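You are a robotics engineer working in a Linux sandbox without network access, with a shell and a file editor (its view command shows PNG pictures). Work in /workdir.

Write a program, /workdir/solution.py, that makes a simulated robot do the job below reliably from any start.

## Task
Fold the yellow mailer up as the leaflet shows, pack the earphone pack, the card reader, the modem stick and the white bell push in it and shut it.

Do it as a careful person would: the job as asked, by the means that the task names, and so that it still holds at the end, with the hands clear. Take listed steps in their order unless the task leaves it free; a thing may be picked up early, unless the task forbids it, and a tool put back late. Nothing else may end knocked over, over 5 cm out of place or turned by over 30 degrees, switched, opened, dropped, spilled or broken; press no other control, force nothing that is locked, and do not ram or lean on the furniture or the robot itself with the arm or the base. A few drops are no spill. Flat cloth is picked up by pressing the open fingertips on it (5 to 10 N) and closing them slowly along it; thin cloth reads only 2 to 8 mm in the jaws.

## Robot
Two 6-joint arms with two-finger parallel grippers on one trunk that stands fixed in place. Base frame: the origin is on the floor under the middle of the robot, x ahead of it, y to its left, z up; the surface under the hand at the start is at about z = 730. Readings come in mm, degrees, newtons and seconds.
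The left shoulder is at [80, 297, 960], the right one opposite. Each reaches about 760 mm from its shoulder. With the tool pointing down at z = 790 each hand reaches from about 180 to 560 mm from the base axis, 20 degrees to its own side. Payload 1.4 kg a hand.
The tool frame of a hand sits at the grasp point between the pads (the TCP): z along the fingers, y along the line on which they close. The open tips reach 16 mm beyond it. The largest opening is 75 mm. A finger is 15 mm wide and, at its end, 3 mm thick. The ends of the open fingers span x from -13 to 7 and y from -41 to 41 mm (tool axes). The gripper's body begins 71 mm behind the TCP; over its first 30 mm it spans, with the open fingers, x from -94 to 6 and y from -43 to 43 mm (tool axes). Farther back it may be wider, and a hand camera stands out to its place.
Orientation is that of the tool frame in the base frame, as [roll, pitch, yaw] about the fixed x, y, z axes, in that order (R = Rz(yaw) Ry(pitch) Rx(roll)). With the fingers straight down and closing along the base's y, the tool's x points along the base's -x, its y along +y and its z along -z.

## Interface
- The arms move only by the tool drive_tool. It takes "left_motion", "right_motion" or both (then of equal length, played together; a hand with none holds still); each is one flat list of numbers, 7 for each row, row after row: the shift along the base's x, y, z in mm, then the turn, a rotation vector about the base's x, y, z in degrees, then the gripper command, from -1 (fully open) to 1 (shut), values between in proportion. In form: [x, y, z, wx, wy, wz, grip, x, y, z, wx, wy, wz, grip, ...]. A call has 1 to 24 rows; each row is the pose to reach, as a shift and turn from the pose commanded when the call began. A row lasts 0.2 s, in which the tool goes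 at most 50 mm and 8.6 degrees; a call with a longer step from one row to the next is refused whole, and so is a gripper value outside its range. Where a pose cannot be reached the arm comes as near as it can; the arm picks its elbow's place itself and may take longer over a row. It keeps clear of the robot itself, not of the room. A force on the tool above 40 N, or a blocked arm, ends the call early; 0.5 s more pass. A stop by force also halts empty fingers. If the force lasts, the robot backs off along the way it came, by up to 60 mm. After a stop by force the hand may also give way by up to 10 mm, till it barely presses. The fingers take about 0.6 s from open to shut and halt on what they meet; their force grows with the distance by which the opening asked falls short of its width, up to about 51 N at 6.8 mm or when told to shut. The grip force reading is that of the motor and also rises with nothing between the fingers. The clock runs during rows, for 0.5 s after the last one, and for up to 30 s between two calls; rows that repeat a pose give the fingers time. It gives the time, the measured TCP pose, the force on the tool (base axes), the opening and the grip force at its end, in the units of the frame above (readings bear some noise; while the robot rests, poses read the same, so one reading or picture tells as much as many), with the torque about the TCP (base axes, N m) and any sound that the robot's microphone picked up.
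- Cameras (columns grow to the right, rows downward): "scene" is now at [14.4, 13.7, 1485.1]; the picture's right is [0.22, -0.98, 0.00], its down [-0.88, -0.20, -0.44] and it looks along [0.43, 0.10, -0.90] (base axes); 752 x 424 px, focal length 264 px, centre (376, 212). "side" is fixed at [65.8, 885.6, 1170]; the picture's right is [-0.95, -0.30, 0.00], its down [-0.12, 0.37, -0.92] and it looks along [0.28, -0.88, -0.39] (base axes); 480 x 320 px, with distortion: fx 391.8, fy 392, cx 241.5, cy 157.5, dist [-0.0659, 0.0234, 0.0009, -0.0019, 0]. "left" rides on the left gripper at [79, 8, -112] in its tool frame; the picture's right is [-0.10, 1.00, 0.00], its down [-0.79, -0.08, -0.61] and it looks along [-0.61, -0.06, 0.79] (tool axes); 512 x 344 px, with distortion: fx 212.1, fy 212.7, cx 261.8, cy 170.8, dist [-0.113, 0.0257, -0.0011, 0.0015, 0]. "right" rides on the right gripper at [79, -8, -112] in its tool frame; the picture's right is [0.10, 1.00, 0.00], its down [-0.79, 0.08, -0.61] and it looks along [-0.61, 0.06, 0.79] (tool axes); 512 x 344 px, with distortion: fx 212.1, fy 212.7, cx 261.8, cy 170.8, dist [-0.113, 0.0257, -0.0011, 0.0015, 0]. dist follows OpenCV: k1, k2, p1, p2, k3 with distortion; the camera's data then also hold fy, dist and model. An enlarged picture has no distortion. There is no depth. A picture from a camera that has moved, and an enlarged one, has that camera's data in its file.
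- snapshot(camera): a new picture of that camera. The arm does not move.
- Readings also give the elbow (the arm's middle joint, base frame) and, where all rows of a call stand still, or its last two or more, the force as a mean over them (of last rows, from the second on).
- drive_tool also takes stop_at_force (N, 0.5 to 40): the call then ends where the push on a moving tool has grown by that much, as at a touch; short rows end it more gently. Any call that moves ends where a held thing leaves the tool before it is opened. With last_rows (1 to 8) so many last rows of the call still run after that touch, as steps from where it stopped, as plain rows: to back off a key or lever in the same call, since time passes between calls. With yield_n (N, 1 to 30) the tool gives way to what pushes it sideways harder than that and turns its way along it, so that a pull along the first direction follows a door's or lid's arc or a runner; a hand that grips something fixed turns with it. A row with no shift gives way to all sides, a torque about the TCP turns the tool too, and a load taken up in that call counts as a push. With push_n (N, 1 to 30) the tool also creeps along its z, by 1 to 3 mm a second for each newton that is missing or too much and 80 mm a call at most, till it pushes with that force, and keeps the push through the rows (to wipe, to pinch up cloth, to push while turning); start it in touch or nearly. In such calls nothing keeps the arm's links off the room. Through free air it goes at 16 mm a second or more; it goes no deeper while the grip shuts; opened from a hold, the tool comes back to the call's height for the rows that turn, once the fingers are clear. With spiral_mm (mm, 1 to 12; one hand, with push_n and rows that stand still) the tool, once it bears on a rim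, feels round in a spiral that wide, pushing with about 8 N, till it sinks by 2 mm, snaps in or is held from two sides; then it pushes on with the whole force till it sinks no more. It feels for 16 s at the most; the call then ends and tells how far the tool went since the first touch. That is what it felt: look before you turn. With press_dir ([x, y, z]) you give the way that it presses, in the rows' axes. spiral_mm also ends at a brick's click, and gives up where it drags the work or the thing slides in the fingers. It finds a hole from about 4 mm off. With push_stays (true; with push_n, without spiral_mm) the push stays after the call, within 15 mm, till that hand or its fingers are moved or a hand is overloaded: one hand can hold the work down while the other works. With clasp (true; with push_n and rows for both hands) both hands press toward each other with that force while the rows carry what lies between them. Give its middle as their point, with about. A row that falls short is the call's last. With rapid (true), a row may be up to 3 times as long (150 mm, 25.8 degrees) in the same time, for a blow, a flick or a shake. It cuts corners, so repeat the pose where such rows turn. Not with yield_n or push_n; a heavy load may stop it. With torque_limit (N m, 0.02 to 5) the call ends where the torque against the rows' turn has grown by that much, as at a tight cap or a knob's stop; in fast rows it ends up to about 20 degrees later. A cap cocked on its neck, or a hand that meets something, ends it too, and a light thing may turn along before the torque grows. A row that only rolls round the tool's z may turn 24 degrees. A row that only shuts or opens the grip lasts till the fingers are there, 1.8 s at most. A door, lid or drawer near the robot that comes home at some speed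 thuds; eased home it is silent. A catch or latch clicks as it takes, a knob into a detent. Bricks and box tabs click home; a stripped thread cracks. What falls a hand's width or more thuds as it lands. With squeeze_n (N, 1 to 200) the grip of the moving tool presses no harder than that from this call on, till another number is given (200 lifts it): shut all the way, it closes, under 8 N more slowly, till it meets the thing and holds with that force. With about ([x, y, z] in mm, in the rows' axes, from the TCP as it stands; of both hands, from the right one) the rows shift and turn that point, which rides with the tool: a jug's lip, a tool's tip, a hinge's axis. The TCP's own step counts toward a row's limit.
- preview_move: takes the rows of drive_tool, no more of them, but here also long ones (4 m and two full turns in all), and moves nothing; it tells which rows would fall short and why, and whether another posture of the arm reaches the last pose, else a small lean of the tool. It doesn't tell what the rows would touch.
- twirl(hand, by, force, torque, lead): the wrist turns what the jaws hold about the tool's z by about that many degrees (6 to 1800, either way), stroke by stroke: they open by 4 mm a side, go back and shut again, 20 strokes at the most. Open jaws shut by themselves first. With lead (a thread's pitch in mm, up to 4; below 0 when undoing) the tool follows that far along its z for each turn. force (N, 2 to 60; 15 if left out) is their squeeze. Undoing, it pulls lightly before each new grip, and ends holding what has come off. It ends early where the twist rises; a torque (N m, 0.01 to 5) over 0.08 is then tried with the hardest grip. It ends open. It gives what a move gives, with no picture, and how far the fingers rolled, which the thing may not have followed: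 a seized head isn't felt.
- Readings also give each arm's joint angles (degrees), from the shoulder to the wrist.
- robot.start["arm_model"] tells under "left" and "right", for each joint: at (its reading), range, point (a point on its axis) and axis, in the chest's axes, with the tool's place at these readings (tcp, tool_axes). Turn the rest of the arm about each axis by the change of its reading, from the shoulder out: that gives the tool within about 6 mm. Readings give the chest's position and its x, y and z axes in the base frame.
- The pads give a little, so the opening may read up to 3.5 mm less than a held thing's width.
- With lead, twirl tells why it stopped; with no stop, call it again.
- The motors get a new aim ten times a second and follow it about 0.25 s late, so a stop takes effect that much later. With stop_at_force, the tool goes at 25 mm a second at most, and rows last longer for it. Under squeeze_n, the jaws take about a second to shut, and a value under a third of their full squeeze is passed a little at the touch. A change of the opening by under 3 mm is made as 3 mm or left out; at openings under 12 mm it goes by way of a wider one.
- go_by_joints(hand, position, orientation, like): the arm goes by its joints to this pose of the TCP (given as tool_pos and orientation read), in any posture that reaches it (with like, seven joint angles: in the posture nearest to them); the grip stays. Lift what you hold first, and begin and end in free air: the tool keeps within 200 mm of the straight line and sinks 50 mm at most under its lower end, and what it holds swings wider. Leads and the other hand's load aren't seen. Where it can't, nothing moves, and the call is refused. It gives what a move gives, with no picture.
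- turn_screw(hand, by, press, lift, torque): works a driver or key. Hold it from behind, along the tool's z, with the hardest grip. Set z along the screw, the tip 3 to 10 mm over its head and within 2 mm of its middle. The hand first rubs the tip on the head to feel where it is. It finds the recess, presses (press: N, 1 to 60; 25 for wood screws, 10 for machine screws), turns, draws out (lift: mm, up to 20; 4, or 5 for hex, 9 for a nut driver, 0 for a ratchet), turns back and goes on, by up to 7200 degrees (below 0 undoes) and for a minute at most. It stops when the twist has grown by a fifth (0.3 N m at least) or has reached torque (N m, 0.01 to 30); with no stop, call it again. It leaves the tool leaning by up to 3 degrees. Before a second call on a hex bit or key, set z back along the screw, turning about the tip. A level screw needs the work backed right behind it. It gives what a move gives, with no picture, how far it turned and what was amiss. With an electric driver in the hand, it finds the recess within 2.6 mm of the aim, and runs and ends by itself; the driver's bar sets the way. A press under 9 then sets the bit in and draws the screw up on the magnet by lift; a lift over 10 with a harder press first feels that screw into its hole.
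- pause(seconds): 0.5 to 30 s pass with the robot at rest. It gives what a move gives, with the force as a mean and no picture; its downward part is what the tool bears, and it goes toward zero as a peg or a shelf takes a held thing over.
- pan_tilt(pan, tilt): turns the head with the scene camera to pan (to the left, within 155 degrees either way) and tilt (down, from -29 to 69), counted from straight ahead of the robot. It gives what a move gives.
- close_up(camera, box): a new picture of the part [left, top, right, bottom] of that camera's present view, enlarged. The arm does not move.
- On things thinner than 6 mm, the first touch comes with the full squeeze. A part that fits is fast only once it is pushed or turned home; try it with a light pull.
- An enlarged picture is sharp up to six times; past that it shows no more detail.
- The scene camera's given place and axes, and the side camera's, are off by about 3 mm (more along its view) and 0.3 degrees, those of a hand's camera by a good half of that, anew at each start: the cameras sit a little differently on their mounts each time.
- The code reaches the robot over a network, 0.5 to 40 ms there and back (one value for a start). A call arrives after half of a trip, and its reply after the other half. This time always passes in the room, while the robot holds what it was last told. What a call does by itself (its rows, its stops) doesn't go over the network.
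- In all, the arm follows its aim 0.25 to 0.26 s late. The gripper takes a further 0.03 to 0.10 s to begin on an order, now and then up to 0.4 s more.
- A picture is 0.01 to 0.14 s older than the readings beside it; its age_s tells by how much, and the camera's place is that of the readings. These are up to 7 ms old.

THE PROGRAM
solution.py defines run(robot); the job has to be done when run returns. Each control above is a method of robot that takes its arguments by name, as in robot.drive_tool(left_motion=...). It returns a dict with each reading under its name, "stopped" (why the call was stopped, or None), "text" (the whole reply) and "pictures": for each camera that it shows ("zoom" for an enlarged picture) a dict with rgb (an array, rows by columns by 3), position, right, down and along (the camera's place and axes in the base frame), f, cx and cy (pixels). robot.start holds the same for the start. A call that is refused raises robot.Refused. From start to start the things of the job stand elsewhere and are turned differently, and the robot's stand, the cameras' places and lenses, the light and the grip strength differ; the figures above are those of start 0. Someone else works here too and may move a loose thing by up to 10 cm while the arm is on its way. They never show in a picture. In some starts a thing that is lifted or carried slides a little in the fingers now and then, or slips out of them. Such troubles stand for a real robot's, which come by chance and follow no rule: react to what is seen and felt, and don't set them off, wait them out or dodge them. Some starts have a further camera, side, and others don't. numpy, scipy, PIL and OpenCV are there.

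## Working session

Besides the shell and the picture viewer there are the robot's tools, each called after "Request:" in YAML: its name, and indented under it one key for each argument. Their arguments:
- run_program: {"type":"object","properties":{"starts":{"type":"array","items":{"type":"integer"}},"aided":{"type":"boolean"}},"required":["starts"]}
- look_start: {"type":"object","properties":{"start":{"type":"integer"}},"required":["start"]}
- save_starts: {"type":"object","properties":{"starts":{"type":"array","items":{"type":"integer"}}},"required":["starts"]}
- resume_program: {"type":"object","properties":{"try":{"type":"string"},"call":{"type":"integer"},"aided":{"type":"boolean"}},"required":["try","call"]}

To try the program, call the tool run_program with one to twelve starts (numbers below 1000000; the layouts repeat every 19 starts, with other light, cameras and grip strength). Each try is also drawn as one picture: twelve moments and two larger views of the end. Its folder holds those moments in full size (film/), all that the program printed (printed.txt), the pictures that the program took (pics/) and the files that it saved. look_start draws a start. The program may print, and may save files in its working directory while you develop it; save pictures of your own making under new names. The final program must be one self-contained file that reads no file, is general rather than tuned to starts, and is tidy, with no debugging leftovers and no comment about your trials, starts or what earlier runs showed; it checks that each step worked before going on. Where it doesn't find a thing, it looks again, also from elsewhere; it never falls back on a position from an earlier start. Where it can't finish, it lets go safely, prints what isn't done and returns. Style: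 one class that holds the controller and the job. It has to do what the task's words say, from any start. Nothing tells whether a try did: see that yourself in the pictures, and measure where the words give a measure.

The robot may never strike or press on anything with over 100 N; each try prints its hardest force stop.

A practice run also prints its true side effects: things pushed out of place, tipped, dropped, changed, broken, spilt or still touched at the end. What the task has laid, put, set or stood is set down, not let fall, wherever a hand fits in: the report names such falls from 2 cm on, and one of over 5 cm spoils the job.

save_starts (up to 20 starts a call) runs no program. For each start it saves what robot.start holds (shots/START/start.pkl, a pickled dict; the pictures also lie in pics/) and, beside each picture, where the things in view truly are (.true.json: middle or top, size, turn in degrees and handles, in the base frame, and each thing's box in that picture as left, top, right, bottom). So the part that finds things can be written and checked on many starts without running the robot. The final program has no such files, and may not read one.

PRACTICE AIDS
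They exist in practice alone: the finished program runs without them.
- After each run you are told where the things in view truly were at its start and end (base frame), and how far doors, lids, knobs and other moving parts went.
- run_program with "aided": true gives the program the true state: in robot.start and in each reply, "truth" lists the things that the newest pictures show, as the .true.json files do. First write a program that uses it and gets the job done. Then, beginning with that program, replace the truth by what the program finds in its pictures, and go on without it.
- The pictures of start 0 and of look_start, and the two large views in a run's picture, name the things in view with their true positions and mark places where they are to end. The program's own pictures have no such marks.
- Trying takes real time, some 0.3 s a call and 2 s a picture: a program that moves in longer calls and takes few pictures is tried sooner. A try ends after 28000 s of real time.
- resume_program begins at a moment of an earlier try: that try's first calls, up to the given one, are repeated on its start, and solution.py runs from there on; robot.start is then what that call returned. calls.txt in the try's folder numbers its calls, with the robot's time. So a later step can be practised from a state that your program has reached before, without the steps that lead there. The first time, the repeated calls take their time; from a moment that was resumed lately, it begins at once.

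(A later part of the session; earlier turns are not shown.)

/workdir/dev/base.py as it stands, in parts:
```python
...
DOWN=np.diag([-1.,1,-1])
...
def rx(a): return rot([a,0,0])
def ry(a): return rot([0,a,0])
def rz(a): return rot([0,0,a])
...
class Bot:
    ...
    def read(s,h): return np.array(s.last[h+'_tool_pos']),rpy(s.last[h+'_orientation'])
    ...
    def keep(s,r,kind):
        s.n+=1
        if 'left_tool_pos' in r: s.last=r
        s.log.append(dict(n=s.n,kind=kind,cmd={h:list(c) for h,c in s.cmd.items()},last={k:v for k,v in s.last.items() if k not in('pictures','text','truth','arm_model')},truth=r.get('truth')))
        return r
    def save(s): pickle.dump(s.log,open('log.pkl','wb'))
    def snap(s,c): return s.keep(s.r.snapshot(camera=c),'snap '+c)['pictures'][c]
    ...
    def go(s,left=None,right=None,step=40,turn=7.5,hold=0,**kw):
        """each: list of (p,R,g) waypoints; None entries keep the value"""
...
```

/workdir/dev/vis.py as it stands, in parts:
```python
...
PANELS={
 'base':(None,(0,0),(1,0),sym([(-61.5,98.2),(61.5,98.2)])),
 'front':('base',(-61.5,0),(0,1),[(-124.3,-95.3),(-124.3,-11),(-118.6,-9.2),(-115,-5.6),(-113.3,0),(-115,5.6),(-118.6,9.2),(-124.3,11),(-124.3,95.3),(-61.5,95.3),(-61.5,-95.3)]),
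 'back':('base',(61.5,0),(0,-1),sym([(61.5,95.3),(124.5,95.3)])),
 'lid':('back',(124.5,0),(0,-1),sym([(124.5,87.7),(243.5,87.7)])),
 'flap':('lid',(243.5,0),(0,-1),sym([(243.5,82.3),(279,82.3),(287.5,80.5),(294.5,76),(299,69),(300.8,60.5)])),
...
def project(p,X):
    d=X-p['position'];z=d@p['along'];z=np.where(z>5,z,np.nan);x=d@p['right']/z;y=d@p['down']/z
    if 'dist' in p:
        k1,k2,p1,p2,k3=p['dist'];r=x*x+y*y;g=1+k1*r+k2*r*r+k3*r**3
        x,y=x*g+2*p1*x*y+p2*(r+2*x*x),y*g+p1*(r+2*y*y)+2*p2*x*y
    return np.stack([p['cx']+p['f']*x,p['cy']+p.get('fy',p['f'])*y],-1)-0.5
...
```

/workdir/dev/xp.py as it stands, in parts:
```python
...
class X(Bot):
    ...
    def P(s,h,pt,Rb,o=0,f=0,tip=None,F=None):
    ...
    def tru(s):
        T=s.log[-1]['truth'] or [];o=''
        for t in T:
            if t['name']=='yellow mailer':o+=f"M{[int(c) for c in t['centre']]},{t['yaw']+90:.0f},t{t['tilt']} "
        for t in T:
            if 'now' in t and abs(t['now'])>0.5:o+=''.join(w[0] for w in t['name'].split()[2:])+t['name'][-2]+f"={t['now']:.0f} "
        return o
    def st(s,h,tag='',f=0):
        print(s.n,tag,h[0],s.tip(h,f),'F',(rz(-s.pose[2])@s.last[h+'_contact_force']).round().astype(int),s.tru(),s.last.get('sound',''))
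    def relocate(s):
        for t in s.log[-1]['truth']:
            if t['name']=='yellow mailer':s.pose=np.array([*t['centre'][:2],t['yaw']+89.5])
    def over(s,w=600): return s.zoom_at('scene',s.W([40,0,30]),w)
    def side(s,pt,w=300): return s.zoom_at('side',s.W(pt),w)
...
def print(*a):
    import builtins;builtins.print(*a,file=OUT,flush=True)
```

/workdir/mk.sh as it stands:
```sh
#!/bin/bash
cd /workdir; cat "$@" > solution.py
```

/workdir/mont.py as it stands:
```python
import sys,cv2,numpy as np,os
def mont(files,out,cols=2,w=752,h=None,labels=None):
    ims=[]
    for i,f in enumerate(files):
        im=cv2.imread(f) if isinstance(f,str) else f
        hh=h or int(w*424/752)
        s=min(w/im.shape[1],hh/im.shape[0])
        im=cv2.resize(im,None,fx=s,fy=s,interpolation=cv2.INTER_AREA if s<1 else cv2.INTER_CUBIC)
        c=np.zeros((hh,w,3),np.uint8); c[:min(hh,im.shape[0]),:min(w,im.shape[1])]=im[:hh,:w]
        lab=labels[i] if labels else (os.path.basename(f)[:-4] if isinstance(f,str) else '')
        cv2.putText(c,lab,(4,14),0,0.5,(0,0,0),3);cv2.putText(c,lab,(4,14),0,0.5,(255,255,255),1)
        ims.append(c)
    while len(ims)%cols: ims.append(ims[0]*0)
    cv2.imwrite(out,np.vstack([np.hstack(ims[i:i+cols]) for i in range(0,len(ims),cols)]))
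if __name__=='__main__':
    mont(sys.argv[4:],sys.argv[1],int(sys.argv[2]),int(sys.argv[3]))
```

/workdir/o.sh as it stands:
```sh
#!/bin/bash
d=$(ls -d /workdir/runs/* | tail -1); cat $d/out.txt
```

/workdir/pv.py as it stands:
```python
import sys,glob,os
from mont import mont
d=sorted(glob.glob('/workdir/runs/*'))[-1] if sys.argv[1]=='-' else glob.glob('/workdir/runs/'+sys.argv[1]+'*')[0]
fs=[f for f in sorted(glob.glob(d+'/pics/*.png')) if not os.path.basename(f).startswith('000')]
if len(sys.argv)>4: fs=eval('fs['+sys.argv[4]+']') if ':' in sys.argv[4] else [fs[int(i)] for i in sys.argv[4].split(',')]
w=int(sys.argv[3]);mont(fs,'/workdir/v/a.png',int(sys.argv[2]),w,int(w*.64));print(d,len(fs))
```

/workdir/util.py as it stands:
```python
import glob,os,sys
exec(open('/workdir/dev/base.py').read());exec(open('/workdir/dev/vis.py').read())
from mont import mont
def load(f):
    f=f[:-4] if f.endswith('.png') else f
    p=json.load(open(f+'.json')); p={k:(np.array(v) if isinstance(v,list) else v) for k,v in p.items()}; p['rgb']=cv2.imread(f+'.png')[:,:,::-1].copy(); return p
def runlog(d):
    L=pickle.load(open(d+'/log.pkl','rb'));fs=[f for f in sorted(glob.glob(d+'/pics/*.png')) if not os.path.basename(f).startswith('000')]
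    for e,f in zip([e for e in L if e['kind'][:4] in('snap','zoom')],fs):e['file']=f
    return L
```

View /workdir/v/a.png

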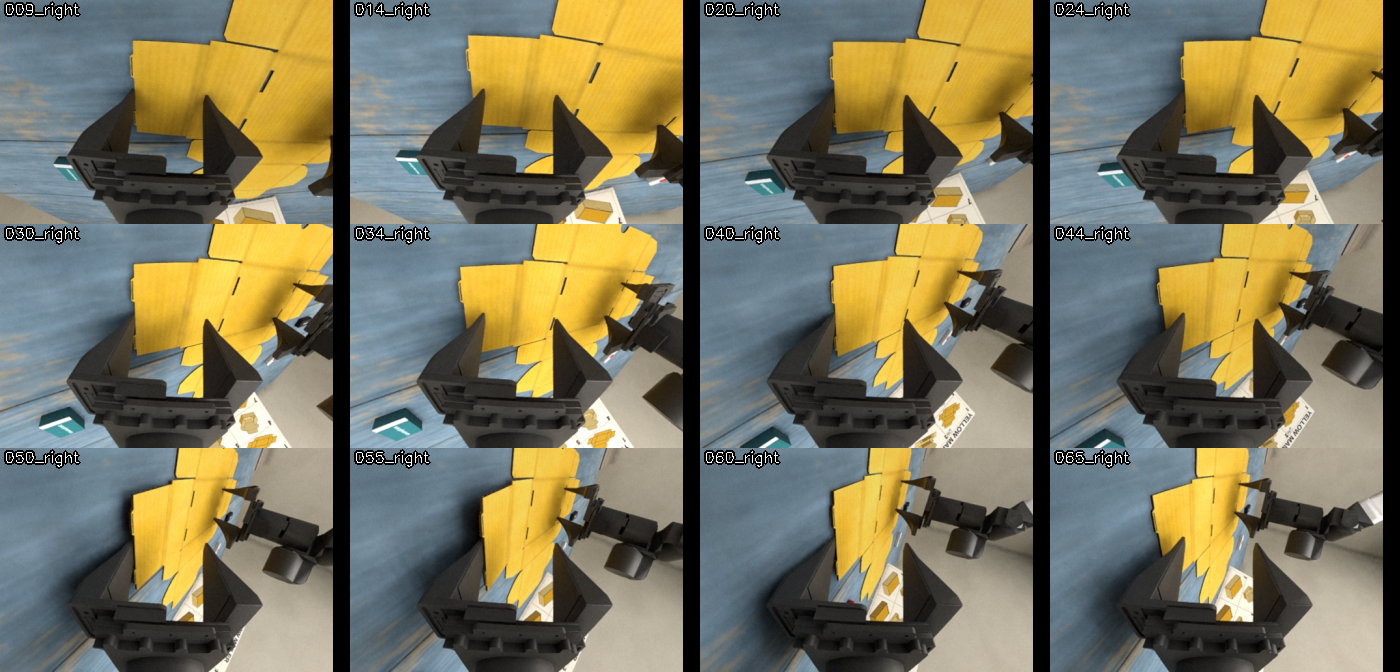

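```bash
cd /workdir; cat > cmdat.py <<'E'
import pickle,sys,glob,numpy as np
d=glob.glob('/workdir/runs/'+sys.argv[1]+'*')[0];L=pickle.load(open(d+'/log.pkl','rb'));e=[e for e in L if e['n']==int(sys.argv[2])][0]
print('RESUME=',repr((e['n'],{h:[np.array(c[0]).tolist(),np.array(c[1]).tolist(),float(c[2])] for h,c in e['cmd'].items()})))
E
cat >> dev/xp.py <<'E'
def resumed(robot):
    b=X(robot);b.n=RESUME[0];b.cmd={h:[np.array(c[0]),np.array(c[1]),c[2]] for h,c in RESUME[1].items()}
    b.cams={'scene':b.snap('scene'),'side':b.snap('side')};b.relocate();return b
def sind(a):return np.sin(np.radians(a))
def cosd(a):return np.cos(np.radians(a))
E
python3 cmdat.py 006 47 > dev/res.py
cat > dev/e2.py <<'E'
def run(robot):
    b=resumed(robot);L,R='left','right'
    def at(a,r=105):return b.P(R,[0,-98-r*cosd(a),1.5+r*sind(a)],rx(max(55,min(75,a)))@DOWN,75,-1)
    b.go(right=at(10,112));b.st(R,f=-1)
    cur=10
    for a in(20,35,50,70,90,110):
        b.go(right=[at(x) for x in range(cur,a+1,5)]);b.st(R,'load',f=-1)
        cur=max(3,a-55);b.go(right=[at(x) for x in range(a,cur-1,-5)]);b.st(R,'free',f=-1)
        if a in(50,110):b.side([0,-98,40],400);b.over()
    b.keep(robot.pause(seconds=10),'pause');b.st(R,'wait',f=-1)
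    b.save()
E
./mk.sh dev/base.py dev/vis.py dev/xp.py dev/res.py dev/e2.py
```

```text
(no output)
```

Request:
resume_program:
  try: "006_start6"
  call: 47
  aided: true

```text
start 6: the program ran to its end; ended at 81 s after 20 calls; force stops 0; side effects: spares box is still touched; spares box right inner is still touched; picture: runs/007_start6/film.png
truly, at the start (base frame, mm): yellow mailer middle [389.0, -10.0, 731.0], turned -91.0 degrees; earphone pack middle [549.0, -370.0, 738.0], turned 3.0 degrees; yellow mailer inside top [393.0, -11.0, 733.0], turned -91.0 degrees; card reader middle [543.0, -234.0, 738.0], turned -74.0 degrees; modem stick middle [475.0, 277.0, 738.0], turned 90.0 degrees; white bell push middle [624.0, 239.0, 739.0], turned 139.0 degrees; yellow mailer right wall top middle [384.0, -175.0, 731.0], turned to 0.0 degrees (shut 90.0, open 0.0); yellow mailer right inner wall middle [384.0, -210.0, 731.0], turned to 0.0 degrees (shut 90.0, open 0.0); yellow mailer right outer wall middle [385.0, -140.0, 731.0], turned to 0.0 degrees (shut 90.0, open 0.0); yellow mailer right front ear middle [294.0, -130.0, 731.0], turned to -0.0 degrees (shut 90.0, open 0.0); yellow mailer right back ear middle [477.0, -135.0, 731.0], turned to 0.0 degrees (shut 90.0, open 0.0); yellow mailer front wall middle [296.0, -8.0, 731.0], turned to 0.0 degrees (shut 90.0, open 0.0); yellow mailer back wall middle [482.0, -13.0, 731.0], turned to -0.0 degrees (shut 90.0, open 0.0); yellow mailer right lid wing middle [571.0, -126.0, 731.0], turned to 0.0 degrees (shut 90.0, open 0.0); yellow mailer lid middle [573.0, -15.0, 731.0], turned to -0.0 degrees (shut 90.0, open 0.0); yellow mailer left front ear middle [300.0, 114.0,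 731.0], turned to -0.0 degrees (shut 90.0, open 0.0)
truly, at the end (base frame, mm): yellow mailer middle [388.0, -10.0, 731.0], turned -91.0 degrees; earphone pack middle [549.0, -370.0, 738.0], turned 3.0 degrees; yellow mailer inside top [392.0, -10.0, 733.0], turned -91.0 degrees; card reader middle [543.0, -234.0, 738.0], turned -74.0 degrees; modem stick middle [475.0, 277.0, 738.0], turned 90.0 degrees; white bell push middle [624.0, 239.0, 739.0], turned 139.0 degrees; yellow mailer right inner wall middle [384.0, -166.0, 814.0], turned to 1.5 degrees (shut 90.0, open 0.0); yellow mailer left outer wall middle [392.0, 120.0, 732.0], turned to 0.0 degrees (shut 90.0, open 0.0); yellow mailer right wall top middle [385.0, -147.0, 785.0], turned to 1.5 degrees (shut 90.0, open 0.0); yellow mailer left wall top middle [392.0, 155.0, 732.0], turned to -0.0 degrees (shut 90.0, open 0.0); yellow mailer right outer wall middle [385.0, -127.0, 757.0], turned to 53.6 degrees (shut 90.0, open 0.0); yellow mailer left back ear middle [483.0, 110.0, 732.0], turned to 0.0 degrees (shut 90.0, open 0.0); yellow mailer left front ear middle [300.0, 115.0, 732.0], turned to 0.0 degrees (shut 90.0, open 0.0); yellow mailer back wall middle [481.0, -12.0, 731.0], turned to -0.0 degrees (shut 90.0, open 0.0); yellow mailer front wall middle [296.0, -7.0, 731.0], turned to 0.0 degrees (shut 90.0, open 0.0); yellow mailer left inner wall middle [393.0, 189.0, 732.0], turned to -0.0 degrees (shut 90.0, open 0.0)
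truly, parts that move: yellow mailer right wall top turns from 90 (shut) to 0 (open) degrees: 0 at the start, 0 to 8.5 on the way, 1.5 at the end; yellow mailer right inner wall turns from 90 (shut) to 0 (open) degrees: 0 at the start, 0 to 7.7 on the way, 1.5 at the end; yellow mailer right outer wall turns from 90 (shut) to 0 (open) degrees: 0 at the start, 0 to 107.7 on the way, 53.6 at the end; yellow mailer right front ear turns from 90 (shut) to 0 (open) degrees: -0 at the start, -0 to -0 on the way, 0 at the end; yellow mailer right back ear turns from 90 (shut) to 0 (open) degrees: 0 at the start, 0 to 0 on the way, -0 at the end; yellow mailer front wall turns from 90 (shut) to 0 (open) degrees: 0 at the start, 0 to 0 on the way, 0 at the end; yellow mailer back wall turns from 90 (shut) to 0 (open) degrees: -0 at the start, -0 to -0 on the way, -0 at the end; yellow mailer right lid wing turns from 90 (shut) to 0 (open) degrees: 0 at the start, 0 to 0 on the way, 0 at the end
```

```bash
cd /workdir; ./o.sh; python3 pv.py - 4 350 -4:
```

```text
50  r [  -1.1 -212.5   15.7] F [ 5 -5 -4] M[388, -10, 731],-1,t0 riwl=4 rwto=4 rowl=8  
51 load r [  -0.8 -203.3   32. ] F [ 4 -4 -2] M[388, -10, 731],-1,t0 riwl=8 rwto=8 rowl=13  
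52 free r [  -1.4 -208.3   11.8] F [-2 -1  3] M[388, -10, 731],-1,t0 riwl=7 rwto=7 rowl=5  
53 load r [   0.1 -192.2   50.3] F [ 8 -4 -5] M[388, -10, 731],-1,t0 riwl=8 rwto=8 rowl=23  
54 free r [  -3.9 -204.7   11.1] F [-4  2  2] M[388, -10, 731],-1,t0 riwl=3 rwto=3 rowl=11  
55 load r [   0.4 -175.    72.7] F [ 3 -3 -1] M[388, -10, 731],-1,t0 riwl=6 rwto=7 rowl=40  
56 free r [  -3.6 -203.8   11.5] F [-4  2  2] M[388, -10, 731],-1,t0 riwl=1 rwto=1 rowl=16  
59 load r [   2.4 -142.    98.2] F [-5  1  1] M[388, -10, 731],-1,t0 riwl=4 rwto=5 rowl=64  
60 free r [  -2.  -197.3   33. ] F [-5  2  3] M[388, -10, 731],-1,t0 riwl=1 rwto=1 rowl=29  
61 load r [   3.7 -102.9  100.1] F [ 5 -3 -3] M[388, -10, 731],-1,t0 riwl=4 rwto=4 rowl=86  
62 free r [  -1.4 -181.8   64. ] F [-4  3  1] M[388, -10, 731],-1,t0 riwl=1 rwto=1 rowl=40  
63 load r [  2.1 -65.  100.4] F [ 0 -2  1] M[388, -10, 731],-1,t0 riwl=2 rwto=3 rowl=108  
64 free r [  -2.7 -159.8   82.4] F [ 3 -1 -2] M[388, -10, 731],-1,t0 riwl=2 rwto=2 rowl=54  
67 wait r [  -2.7 -159.6   82.3] F [ 1 -1 -2] M[388, -10, 731],-1,t0 riwl=2 rwto=2 rowl=54  
/workdir/runs/007_start6 4
```

View /workdir/v/a.png

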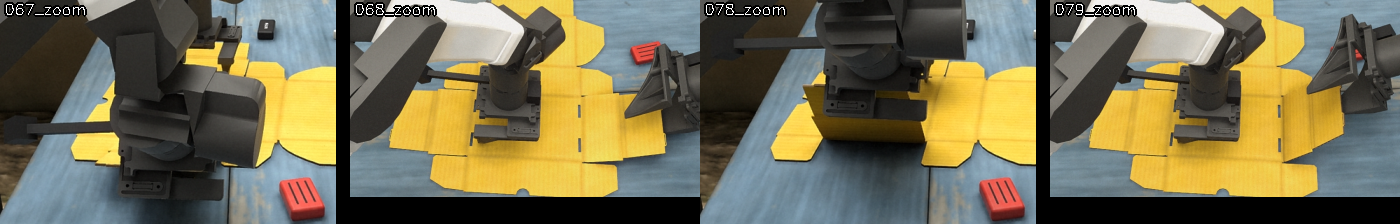

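```bash
cd /workdir; python3 cmdat.py 007 64 > dev/res.py
cat > dev/e2.py <<'E'
def run(robot):
    b=resumed(robot);L,R='left','right'
    RL=ry(-0)@rx(-25)@rz(-90)@DOWN
    b.go(left=b.P(L,[0,75,50],rz(-90)@DOWN,75))
    b.go(right=b.P(R,[0,-200,85],rx(50)@DOWN,75,-1));b.st(R,'free',f=-1)
    b.go(left=b.P(L,[0,140,50],RL,75));b.go(left=b.P(L,[0,140,3],RL,75));b.go(left=b.P(L,[0,140,3],RL,75,F=[0,0,-20]),step=15);b.st(L)
    def at(a,r=52,off=3):return b.P(R,[0,-98-r*cosd(a)-off*sind(a),1.5+r*sind(a)-off*cosd(a)],rx(float(np.interp(a,[30,90,130,170],[75,60,35,10])))@DOWN,0)
    b.go(right=b.P(R,[0,-215,40],rx(70)@DOWN,0));b.go(right=at(35,55));b.st(R)
    cur=35
    for a,t in((110,0),(130,0),(150,0),(178,0),(178,0),(178,25)):
        b.go(right=[at(x) for x in np.linspace(cur,a,12)]);b.st(R,'load')
        if t:b.keep(robot.pause(seconds=t),'p')
        if a==178 and t:b.over()
        cur=38;b.go(right=[at(x) for x in np.linspace(a,cur,12)]);b.st(R,'free')
    b.over()
    for i in range(3):b.keep(robot.pause(seconds=20),'pause');b.st(R,'wait')
    b.save()
E
./mk.sh dev/base.py dev/vis.py dev/xp.py dev/res.py dev/e2.py
```

```text
(no output)
```

Request:
resume_program:
  try: "007_start6"
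  call: 64
  aided: true

```text
start 6: the program ran to its end; ended at 205 s after 27 calls; force stops 0; side effects: spares box right inner is still touched; spares box left side is still touched; picture: runs/008_start6/film.png
truly, at the start (base frame, mm): yellow mailer middle [389.0, -10.0, 731.0], turned -91.0 degrees; earphone pack middle [549.0, -370.0, 738.0], turned 3.0 degrees; yellow mailer inside top [393.0, -11.0, 733.0], turned -91.0 degrees; card reader middle [543.0, -234.0, 738.0], turned -74.0 degrees; modem stick middle [475.0, 277.0, 738.0], turned 90.0 degrees; white bell push middle [624.0, 239.0, 739.0], turned 139.0 degrees; yellow mailer right wall top middle [384.0, -175.0, 731.0], turned to 0.0 degrees (shut 90.0, open 0.0); yellow mailer right inner wall middle [384.0, -210.0, 731.0], turned to 0.0 degrees (shut 90.0, open 0.0); yellow mailer right outer wall middle [385.0, -140.0, 731.0], turned to 0.0 degrees (shut 90.0, open 0.0); yellow mailer right front ear middle [294.0, -130.0, 731.0], turned to -0.0 degrees (shut 90.0, open 0.0); yellow mailer right back ear middle [477.0, -135.0, 731.0], turned to 0.0 degrees (shut 90.0, open 0.0); yellow mailer front wall middle [296.0, -8.0, 731.0], turned to 0.0 degrees (shut 90.0, open 0.0); yellow mailer back wall middle [482.0, -13.0, 731.0], turned to -0.0 degrees (shut 90.0, open 0.0); yellow mailer right lid wing middle [571.0, -126.0, 731.0], turned to 0.0 degrees (shut 90.0, open 0.0); yellow mailer lid middle [573.0, -15.0, 731.0], turned to -0.0 degrees (shut 90.0, open 0.0); yellow mailer left front ear middle [300.0, 114.0, 731.0], turned to -0.0 degrees (shut 90.0, open 0.0)
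truly, at the end (base frame, mm): yellow mailer middle [397.0, 51.0, 731.0], turned -87.0 degrees; earphone pack middle [549.0, -370.0, 738.0], turned 3.0 degrees; yellow mailer inside top [401.0, 51.0, 733.0], turned -87.0 degrees; card reader middle [543.0, -234.0, 738.0], turned -74.0 degrees; modem stick middle [475.0, 277.0, 738.0], turned 90.0 degrees; white bell push middle [624.0, 239.0, 739.0], turned 139.0 degrees; yellow mailer left outer wall middle [390.0, 180.0, 731.0], turned to -0.0 degrees (shut 90.0, open 0.0); yellow mailer right inner wall middle [405.0, -81.0, 766.0], turned to 6.1 degrees (shut 90.0, open 0.0); yellow mailer left wall top middle [388.0, 215.0, 732.0], turned to 0.5 degrees (shut 90.0, open 0.0); yellow mailer right wall top middle [406.0, -107.0, 744.0], turned to 125.4 degrees (shut 90.0, open 0.0); yellow mailer right outer wall middle [405.0, -79.0, 737.0], turned to 9.1 degrees (shut 90.0, open 0.0); yellow mailer left inner wall middle [386.0, 249.0, 732.0], turned to 0.0 degrees (shut 90.0, open 0.0); yellow mailer right front ear middle [313.0, -77.0, 732.0], turned to 0.0 degrees (shut 90.0, open 0.0); yellow mailer left front ear middle [299.0, 168.0, 732.0], turned to 0.0 degrees (shut 90.0, open 0.0); yellow mailer left back ear middle [482.0, 178.0, 732.0], turned to 0.0 degrees (shut 90.0, open 0.0); yellow mailer right back ear middle [496.0, -66.0, 732.0], turned to 0.0 degrees (shut 90.0, open 0.0)
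truly, parts that move: yellow mailer right wall top turns from 90 (shut) to 0 (open) degrees: 0 at the start, -0.5 to 125.4 on the way, 125.4 at the end; yellow mailer right inner wall turns from 90 (shut) to 0 (open) degrees: 0 at the start, -8.2 to 13.1 on the way, 6.1 at the end; yellow mailer right outer wall turns from 90 (shut) to 0 (open) degrees: 0 at the start, -0.1 to 107.7 on the way, 9.1 at the end; yellow mailer right front ear turns from 90 (shut) to 0 (open) degrees: -0 at the start, -0 to -0 on the way, 0 at the end; yellow mailer right back ear turns from 90 (shut) to 0 (open) degrees: 0 at the start, 0 to 0 on the way, 0 at the end; yellow mailer front wall turns from 90 (shut) to 0 (open) degrees: 0 at the start, 0 to 0 on the way, 0 at the end; yellow mailer back wall turns from 90 (shut) to 0 (open) degrees: -0 at the start, -0 to -0 on the way, -0 at the end; yellow mailer right lid wing turns from 90 (shut) to 0 (open) degrees: 0 at the start, 0 to 0 on the way, 0 at the end
```

```bash
cd /workdir; ./o.sh; python3 pv.py - 2 500 -2:; wc -l runs/007*/calls.txt; head -3 runs/007*/calls.txt
```

```text
68 free r [  -5.9 -196.9   80.9] F [-4  3 -1] M[388, -9, 732],-1,t0 riwl=1 rwto=1 rowl=52  
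71  l [  1.2 141.4   5.9] F [ 1  3 24] M[388, -9, 732],-1,t0 riwl=1 rwto=1 rowl=52  
73  r [  18.9 -184.1   20.9] F [  0 -19   4] M[398, 19, 732],2,t0 riwl=12 rwto=11  
74 load r [  30.4 -137.1   46. ] F [ -6 -24  10] M[401, 44, 731],4,t0 riwl=13 rwto=40  
75 free r [  27.8 -160.5   26.5] F [ 4 -4  4] M[400, 44, 732],4,t0 rwto=19 rowl=5  
76 load r [  28.2 -119.9   53.1] F [ -7 -22  17] M[401, 47, 731],4,t0 riwl=8 rwto=60  
77 free r [  26.6 -158.2   26.5] F [ 2 -1  3] M[400, 46, 732],4,t0 riwl=-3 rwto=22 rowl=5  
78 load r [  25.7 -100.3   56.3] F [ -3 -16  20] M[400, 48, 731],4,t0 riwl=3 rwto=83  
79 free r [  24.6 -157.    26.7] F [2 0 4] M[398, 48, 732],3,t0 riwl=-6 rwto=24 rowl=5  
80 load r [ 18.7 -78.2  51.4] F [ -3 -11  23] M[398, 49, 732],4,t0 riwl=-1 rwto=109  
81 free r [  24.5 -156.2   24.8] F [-1  1  4] M[398, 49, 732],3,t0 riwl=-8 rwto=28 rowl=3  
82 load r [ 17.5 -74.7  50.7] F [-1 -9 22] M[398, 49, 732],3,t0 riwl=-5 rwto=115  
83 free r [  23.3 -155.9   24.2] F [2 0 3] M[397, 49, 732],3,t0 riwl=-8 rwto=30 rowl=2  
84 load r [ 16.9 -67.7  49.1] F [ 3 -7 20] M[397, 50, 732],3,t0 riwl=-6 rwto=122  
87 STOP stopped in row 8 (right hand): the held thing left the tool; the commanded pose is now the measured one []
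87 free r [  3.5 -64.1  44.9] F [0 0 1] M[397, 51, 731],3,t0 riwl=6 rwto=125 rowl=9  
89 wait r [  3.5 -64.1  44.8] F [-1  0  0] M[397, 51, 731],3,t0 riwl=6 rwto=125 rowl=9  
90 wait r [  3.5 -64.1  44.8] F [-1  0 -1] M[397, 51, 731],3,t0 riwl=6 rwto=125 rowl=9  
91 wait r [  3.5 -64.1  44.8] F [0 1 0] M[397, 51, 731],3,t0 riwl=6 rwto=125 rowl=9  
/workdir/runs/008_start6 2
67 runs/007_start6/calls.txt
1 3.2 s drive_tool
2 3.2 s close_up
3 4.1 s drive_tool
```

View /workdir/v/a.png

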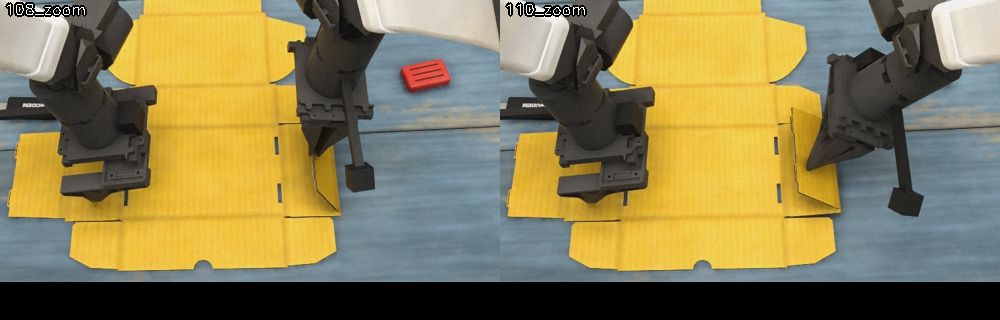

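```bash
cd /workdir; python3 - <<'E'
s=open('dev/e2.py').read()
s=s.replace("b.go(right=b.P(R,[0,-200,85],rx(50)@DOWN,75,-1))","b.go(right=b.P(R,[0,-235,110],rx(55)@DOWN,75,-1))")
s=s.replace("b.go(right=b.P(R,[0,-215,40],rx(70)@DOWN,0));","b.go(right=b.P(R,[0,-280,70],rx(70)@DOWN,0),hold=3);b.go(right=b.P(R,[0,-200,35],rx(75)@DOWN,0));")
open('dev/e2.py','w').write(s)
E
./mk.sh dev/base.py dev/vis.py dev/xp.py dev/res.py dev/e2.py
```

```text
(no output)
```

Request:
resume_program:
  try: "007_start6"
  call: 64
  aided: true

```text
start 6: the program ran to its end; ended at 209 s after 28 calls; force stops 0; side effects: spares box left side is still touched; picture: runs/009_start6/film.png
truly, at the start (base frame, mm): yellow mailer middle [389.0, -10.0, 731.0], turned -91.0 degrees; earphone pack middle [549.0, -370.0, 738.0], turned 3.0 degrees; yellow mailer inside top [393.0, -11.0, 733.0], turned -91.0 degrees; card reader middle [543.0, -234.0, 738.0], turned -74.0 degrees; modem stick middle [475.0, 277.0, 738.0], turned 90.0 degrees; white bell push middle [624.0, 239.0, 739.0], turned 139.0 degrees; yellow mailer right wall top middle [384.0, -175.0, 731.0], turned to 0.0 degrees (shut 90.0, open 0.0); yellow mailer right inner wall middle [384.0, -210.0, 731.0], turned to 0.0 degrees (shut 90.0, open 0.0); yellow mailer right outer wall middle [385.0, -140.0, 731.0], turned to 0.0 degrees (shut 90.0, open 0.0); yellow mailer right front ear middle [294.0, -130.0, 731.0], turned to -0.0 degrees (shut 90.0, open 0.0); yellow mailer right back ear middle [477.0, -135.0, 731.0], turned to 0.0 degrees (shut 90.0, open 0.0); yellow mailer front wall middle [296.0, -8.0, 731.0], turned to 0.0 degrees (shut 90.0, open 0.0); yellow mailer back wall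 middle [482.0, -13.0, 731.0], turned to -0.0 degrees (shut 90.0, open 0.0); yellow mailer right lid wing middle [571.0, -126.0, 731.0], turned to 0.0 degrees (shut 90.0, open 0.0); yellow mailer lid middle [573.0, -15.0, 731.0], turned to -0.0 degrees (shut 90.0, open 0.0); yellow mailer left front ear middle [300.0, 114.0, 731.0], turned to -0.0 degrees (shut 90.0, open 0.0)
truly, at the end (base frame, mm): yellow mailer middle [388.0, -9.0, 732.0], turned -91.0 degrees; earphone pack middle [549.0, -370.0, 738.0], turned 3.0 degrees; yellow mailer inside top [392.0, -10.0, 733.0], turned -91.0 degrees; card reader middle [543.0, -234.0, 738.0], turned -74.0 degrees; modem stick middle [475.0, 277.0, 738.0], turned 90.0 degrees; white bell push middle [624.0, 239.0, 739.0], turned 139.0 degrees; yellow mailer left outer wall middle [391.0, 120.0, 731.0], turned to -0.0 degrees (shut 90.0, open 0.0); yellow mailer left wall top middle [392.0, 155.0, 731.0], turned to 0.3 degrees (shut 90.0, open 0.0); yellow mailer right outer wall middle [385.0, -111.0, 763.0], turned to 83.9 degrees (shut 90.0, open 0.0); yellow mailer right wall top middle [385.0, -115.0, 798.0], turned to 1.2 degrees (shut 90.0, open 0.0); yellow mailer left inner wall middle [393.0, 190.0, 732.0], turned to -0.0 degrees (shut 90.0, open 0.0); yellow mailer right inner wall middle [385.0, -117.0, 832.0], turned to 1.2 degrees (shut 90.0, open 0.0); yellow mailer left back ear middle [483.0, 111.0, 732.0], turned to 0.1 degrees (shut 90.0, open 0.0); yellow mailer left front ear middle [299.0, 115.0, 732.0], turned to 0.1 degrees (shut 90.0, open 0.0); yellow mailer right front ear middle [293.0, -130.0, 732.0], turned to -0.0 degrees (shut 90.0, open 0.0); yellow mailer right back ear middle [477.0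, -134.0, 732.0], turned to 0.0 degrees (shut 90.0, open 0.0)
truly, parts that move: yellow mailer right wall top turns from 90 (shut) to 0 (open) degrees: 0 at the start, 0 to 1.5 on the way, 1.2 at the end; yellow mailer right inner wall turns from 90 (shut) to 0 (open) degrees: 0 at the start, 0 to 1.5 on the way, 1.2 at the end; yellow mailer right outer wall turns from 90 (shut) to 0 (open) degrees: 0 at the start, 0 to 141.5 on the way, 83.9 at the end; yellow mailer right front ear turns from 90 (shut) to 0 (open) degrees: -0 at the start, -0 to -0 on the way, -0 at the end; yellow mailer right back ear turns from 90 (shut) to 0 (open) degrees: 0 at the start, 0 to 0 on the way, 0 at the end; yellow mailer front wall turns from 90 (shut) to 0 (open) degrees: 0 at the start, 0 to 0 on the way, -0 at the end; yellow mailer back wall turns from 90 (shut) to 0 (open) degrees: -0 at the start, -0 to -0 on the way, -0 at the end; yellow mailer right lid wing turns from 90 (shut) to 0 (open) degrees: 0 at the start, 0 to 0 on the way, 0 at the end
```

```bash
cd /workdir; ./o.sh; python3 pv.py - 2 500 -2:
```

```text
68 free r [  -2.  -231.1  112.9] F [-1  0  0] M[388, -9, 732],-1,t0 riwl=1 rwto=1 rowl=52  
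71  l [  1.2 141.6   5.5] F [ 3  3 22] M[388, -9, 732],-1,t0 riwl=1 rwto=1 rowl=52  
74  r [  -1.3 -147.8   24. ] F [ 4 -4 -3] M[388, -9, 732],-1,t0 rwto=1 rowl=52 riwl=1  
75 load r [ -4.6 -88.3  43.5] F [-1 -3 -3] M[388, -9, 732],-1,t0 rwto=1 rowl=106 riwl=1  
76 free r [   0.1 -140.4   31.9] F [-5  4  3] M[388, -9, 732],-1,t0 rwto=1 rowl=54 riwl=1  
77 load r [ -3.9 -74.5  35.9] F [ 1 -2 -2] M[388, -9, 732],-1,t0 rowl=125 rwto=1 riwl=1  
78 free r [  -0.3 -140.4   31.3] F [-4  2  4] M[388, -9, 732],-1,t0 rwto=1 rowl=61 riwl=1  
79 load r [ -2.6 -62.4  33. ] F [-8 -6  3] M[388, -9, 732],-1,t0 rwto=1 rowl=138 riwl=1  
80 free r [  -1.  -140.5   32. ] F [-5  4  4] M[388, -9, 732],-1,t0 rwto=1 rowl=69 riwl=1  
81 load r [ -2.6 -59.   29.7] F [-6 -9 12] M[388, -9, 731],-1,t0 rwto=1 rowl=141 riwl=1  
82 free r [  -0.5 -139.8   31.1] F [-6  4  5] M[388, -9, 732],-1,t0 rowl=78 rwto=1 riwl=1  
83 load r [ -3.5 -58.6  29.9] F [-5 -9 13] M[388, -9, 731],-1,t0 rwto=1 rowl=142 riwl=1  
84 free r [  -0.6 -139.6   31.8] F [-4  2  3] M[388, -9, 732],-1,t0 rowl=81 rwto=1 riwl=1  
85 load r [ -3.2 -58.   30. ] F [-6 -9 13] M[388, -9, 731],-1,t0 rwto=1 rowl=142 riwl=1  
88 free r [  -1.1 -140.    32.1] F [-5  3  3] M[388, -9, 732],-1,t0 rowl=84 rwto=1 riwl=1  
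90 wait r [  -1.1 -140.    32.1] F [-3  2  2] M[388, -9, 732],-1,t0 rowl=84 rwto=1 riwl=1  
91 wait r [  -1.1 -140.    32.1] F [-3  4  3] M[388, -9, 732],-1,t0 rowl=84 rwto=1 riwl=1  
92 wait r [  -1.  -140.    32.1] F [-4  2  3] M[388, -9, 732],-1,t0 rowl=84 rwto=1 riwl=1  
/workdir/runs/009_start6 2
```

View /workdir/v/a.png

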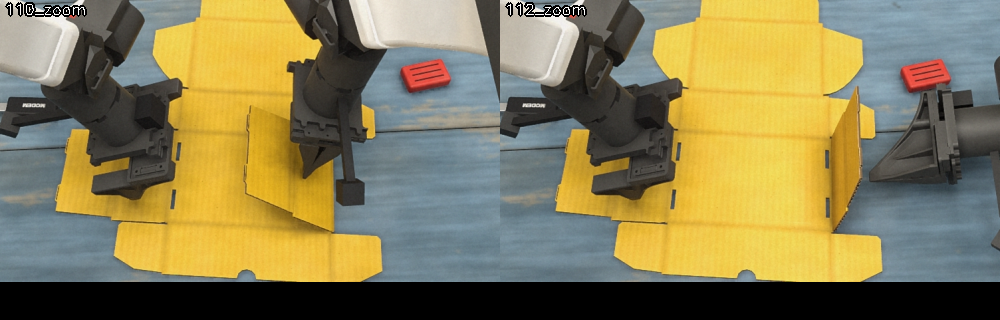

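```bash
cd /workdir; python3 cmdat.py 009 92 > dev/res.py
cat > dev/e2.py <<'E'
def run(robot):
    b=resumed(robot);L,R='left','right'
    def at(a,r=52,off=3,F=None,Y=98):return b.P(R,[0,-Y-r*cosd(a)-off*sind(a),1.5+r*sind(a)-off*cosd(a)],rx(float(np.interp(a,[30,90,130,170],[75,60,35,10])))@DOWN,0,F=F)
    for f,t in((8,0),(8,0),(8,0),(8,0),(28,0),(28,10),(8,30),(8,30)):
        b.go(right=[at(x) for x in np.linspace(50,140,7)]+[at(141,F=[0,f*.64,-f*.77])]);s=b.tru()
        if t:b.keep(robot.pause(seconds=t),'p')
        b.go(right=[at(x) for x in np.linspace(140,50,7)]);print(f,t,s,'->',b.tru())
    # push it back from the inside
    b.go(right=[b.P(R,[0,-160,150],rx(10)@DOWN,0),b.P(R,[0,-70,150],rx(0)@DOWN,0),b.P(R,[0,-70,110],rx(0)@DOWN,0)]);print(b.tru())
    for y in(-115,-130,-145,-165):
        z=np.sqrt(115**2-(y+98)**2)
        b.go(right=b.P(R,[0,y,z],DOWN,0));s=b.tru();b.go(right=b.P(R,[0,-80,110],DOWN,0));print('back',s,'->',b.tru())
    b.save()
E
./mk.sh dev/base.py dev/vis.py dev/xp.py dev/res.py dev/e2.py
```

```text
(no output)
```

Request:
resume_program:
  try: "009_start6"
  call: 92
  aided: true

```text
start 6: the program ran to its end; ended at 334 s after 30 calls; force stops 0; side effects: spares box left side is still touched; picture: runs/010_start6/film.png
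truly, at the start (base frame, mm): yellow mailer middle [389.0, -10.0, 731.0], turned -91.0 degrees; earphone pack middle [549.0, -370.0, 738.0], turned 3.0 degrees; yellow mailer inside top [393.0, -11.0, 733.0], turned -91.0 degrees; card reader middle [543.0, -234.0, 738.0], turned -74.0 degrees; modem stick middle [475.0, 277.0, 738.0], turned 90.0 degrees; white bell push middle [624.0, 239.0, 739.0], turned 139.0 degrees; yellow mailer right wall top middle [384.0, -175.0, 731.0], turned to 0.0 degrees (shut 90.0, open 0.0); yellow mailer right inner wall middle [384.0, -210.0, 731.0], turned to 0.0 degrees (shut 90.0, open 0.0); yellow mailer right outer wall middle [385.0, -140.0, 731.0], turned to 0.0 degrees (shut 90.0, open 0.0); yellow mailer right front ear middle [294.0, -130.0, 731.0], turned to -0.0 degrees (shut 90.0, open 0.0); yellow mailer right back ear middle [477.0, -135.0, 731.0], turned to 0.0 degrees (shut 90.0, open 0.0); yellow mailer front wall middle [296.0, -8.0, 731.0], turned to 0.0 degrees (shut 90.0, open 0.0); yellow mailer back wall middle [482.0, -13.0, 731.0], turned to -0.0 degrees (shut 90.0, open 0.0); yellow mailer right lid wing middle [571.0, -126.0, 731.0], turned to 0.0 degrees (shut 90.0, open 0.0); yellow mailer lid middle [573.0, -15.0, 731.0], turned to -0.0 degrees (shut 90.0, open 0.0); yellow mailer left front ear middle [300.0, 114.0, 731.0], turned to -0.0 degrees (shut 90.0, open 0.0)
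truly, at the end (base frame, mm): yellow mailer middle [388.0, -9.0, 732.0], turned -91.0 degrees; earphone pack middle [549.0, -370.0, 738.0], turned 3.0 degrees; yellow mailer inside top [392.0, -10.0, 733.0], turned -91.0 degrees; card reader middle [543.0, -234.0, 738.0], turned -74.0 degrees; modem stick middle [475.0, 277.0, 738.0], turned 90.0 degrees; white bell push middle [624.0, 239.0, 739.0], turned 139.0 degrees; yellow mailer left outer wall middle [391.0, 120.0, 731.0], turned to -0.0 degrees (shut 90.0, open 0.0); yellow mailer left wall top middle [392.0, 155.0, 731.0], turned to 0.3 degrees (shut 90.0, open 0.0); yellow mailer left inner wall middle [393.0, 190.0, 732.0], turned to -0.0 degrees (shut 90.0, open 0.0); yellow mailer right inner wall middle [385.0, -149.0, 824.0], turned to -0.0 degrees (shut 90.0, open 0.0); yellow mailer right wall top middle [385.0, -135.0, 792.0], turned to -0.3 degrees (shut 90.0, open 0.0); yellow mailer left back ear middle [483.0, 111.0, 732.0], turned to 0.1 degrees (shut 90.0, open 0.0); yellow mailer left front ear middle [299.0, 115.0, 732.0], turned to 0.1 degrees (shut 90.0, open 0.0); yellow mailer right outer wall middle [385.0, -121.0, 760.0], turned to 66.1 degrees (shut 90.0, open 0.0); yellow mailer right front ear middle [293.0, -130.0, 732.0], turned to -0.0 degrees (shut 90.0, open 0.0); yellow mailer right back ear middle [477.0, -134.0, 732.0], turned to 0.0 degrees (shut 90.0, open 0.0)
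truly, parts that move: yellow mailer right wall top turns from 90 (shut) to 0 (open) degrees: 0 at the start, -0.3 to 1.5 on the way, -0.3 at the end; yellow mailer right inner wall turns from 90 (shut) to 0 (open) degrees: 0 at the start, 0 to 1.5 on the way, -0 at the end; yellow mailer right outer wall turns from 90 (shut) to 0 (open) degrees: 0 at the start, 0 to 142.2 on the way, 66.1 at the end; yellow mailer right front ear turns from 90 (shut) to 0 (open) degrees: -0 at the start, -0 to -0 on the way, -0 at the end; yellow mailer right back ear turns from 90 (shut) to 0 (open) degrees: 0 at the start, 0 to 0 on the way, 0 at the end; yellow mailer front wall turns from 90 (shut) to 0 (open) degrees: 0 at the start, 0 to 0 on the way, 0 at the end; yellow mailer back wall turns from 90 (shut) to 0 (open) degrees: -0 at the start, -0 to -0 on the way, -0 at the end; yellow mailer right lid wing turns from 90 (shut) to 0 (open) degrees: 0 at the start, 0 to 0 on the way, 0 at the end
```

```bash
cd /workdir; ./o.sh | sed 's/M\[[^]]*\],[-0-9]*,t0//g'
```

```text
8 0  rwto=1 rowl=140 riwl=1  ->  rwto=1 rowl=84 riwl=1 
8 0  rwto=1 rowl=140 riwl=1  ->  rwto=1 rowl=84 riwl=1 
8 0  rwto=1 rowl=140 riwl=1  ->  rwto=1 rowl=84 riwl=1 
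8 0  rwto=1 rowl=140 riwl=1  ->  rwto=1 rowl=84 riwl=1 
28 0  rwto=1 rowl=142 riwl=1  ->  rwto=1 rowl=84 riwl=1 
28 10  rwto=1 rowl=142 riwl=1  ->  rwto=1 rowl=84 riwl=1 
8 30  rwto=1 rowl=140 riwl=1  ->  rwto=1 rowl=84 riwl=1 
8 30  rwto=1 rowl=139 riwl=1  ->  rwto=1 rowl=84 riwl=1 
 riwl=1 rwto=1 rowl=84 
back  riwl=1 rwto=1 rowl=80  ->  riwl=1 rwto=1 rowl=80 
back  riwl=1 rowl=72  ->  riwl=1 rowl=72 
back  rowl=64  ->  rowl=66 
back  rowl=53  ->  rowl=66 
```

```bash
cd /workdir
cat > room.py <<'E'
from util import *
ims=[]
for s in range(19):
    st=pickle.load(open(f'shots/{s}/start.pkl','rb'));p=st['pictures']['scene']
    xs=np.arange(900,0,-4.);ys=np.arange(600,-600,-4.)
    X=np.stack(np.broadcast_arrays(xs[:,None],ys[None],730.),-1);uv=project(p,X).astype(np.float32)
    im=cv2.remap(p['rgb'][:,:,::-1].copy(),uv[...,0],uv[...,1],cv2.INTER_LINEAR)
    for x in(200,300,600,700):cv2.line(im,(0,int((900-x)/4)),(300,int((900-x)/4)),(0,0,255),1)
    cv2.line(im,(150,0),(150,225),(0,0,255),1);ims.append(im)
mont(ims,'v/a.png',5,300,225,[str(i) for i in range(19)])
E
python3 room.py
```

```text
(no output)
```

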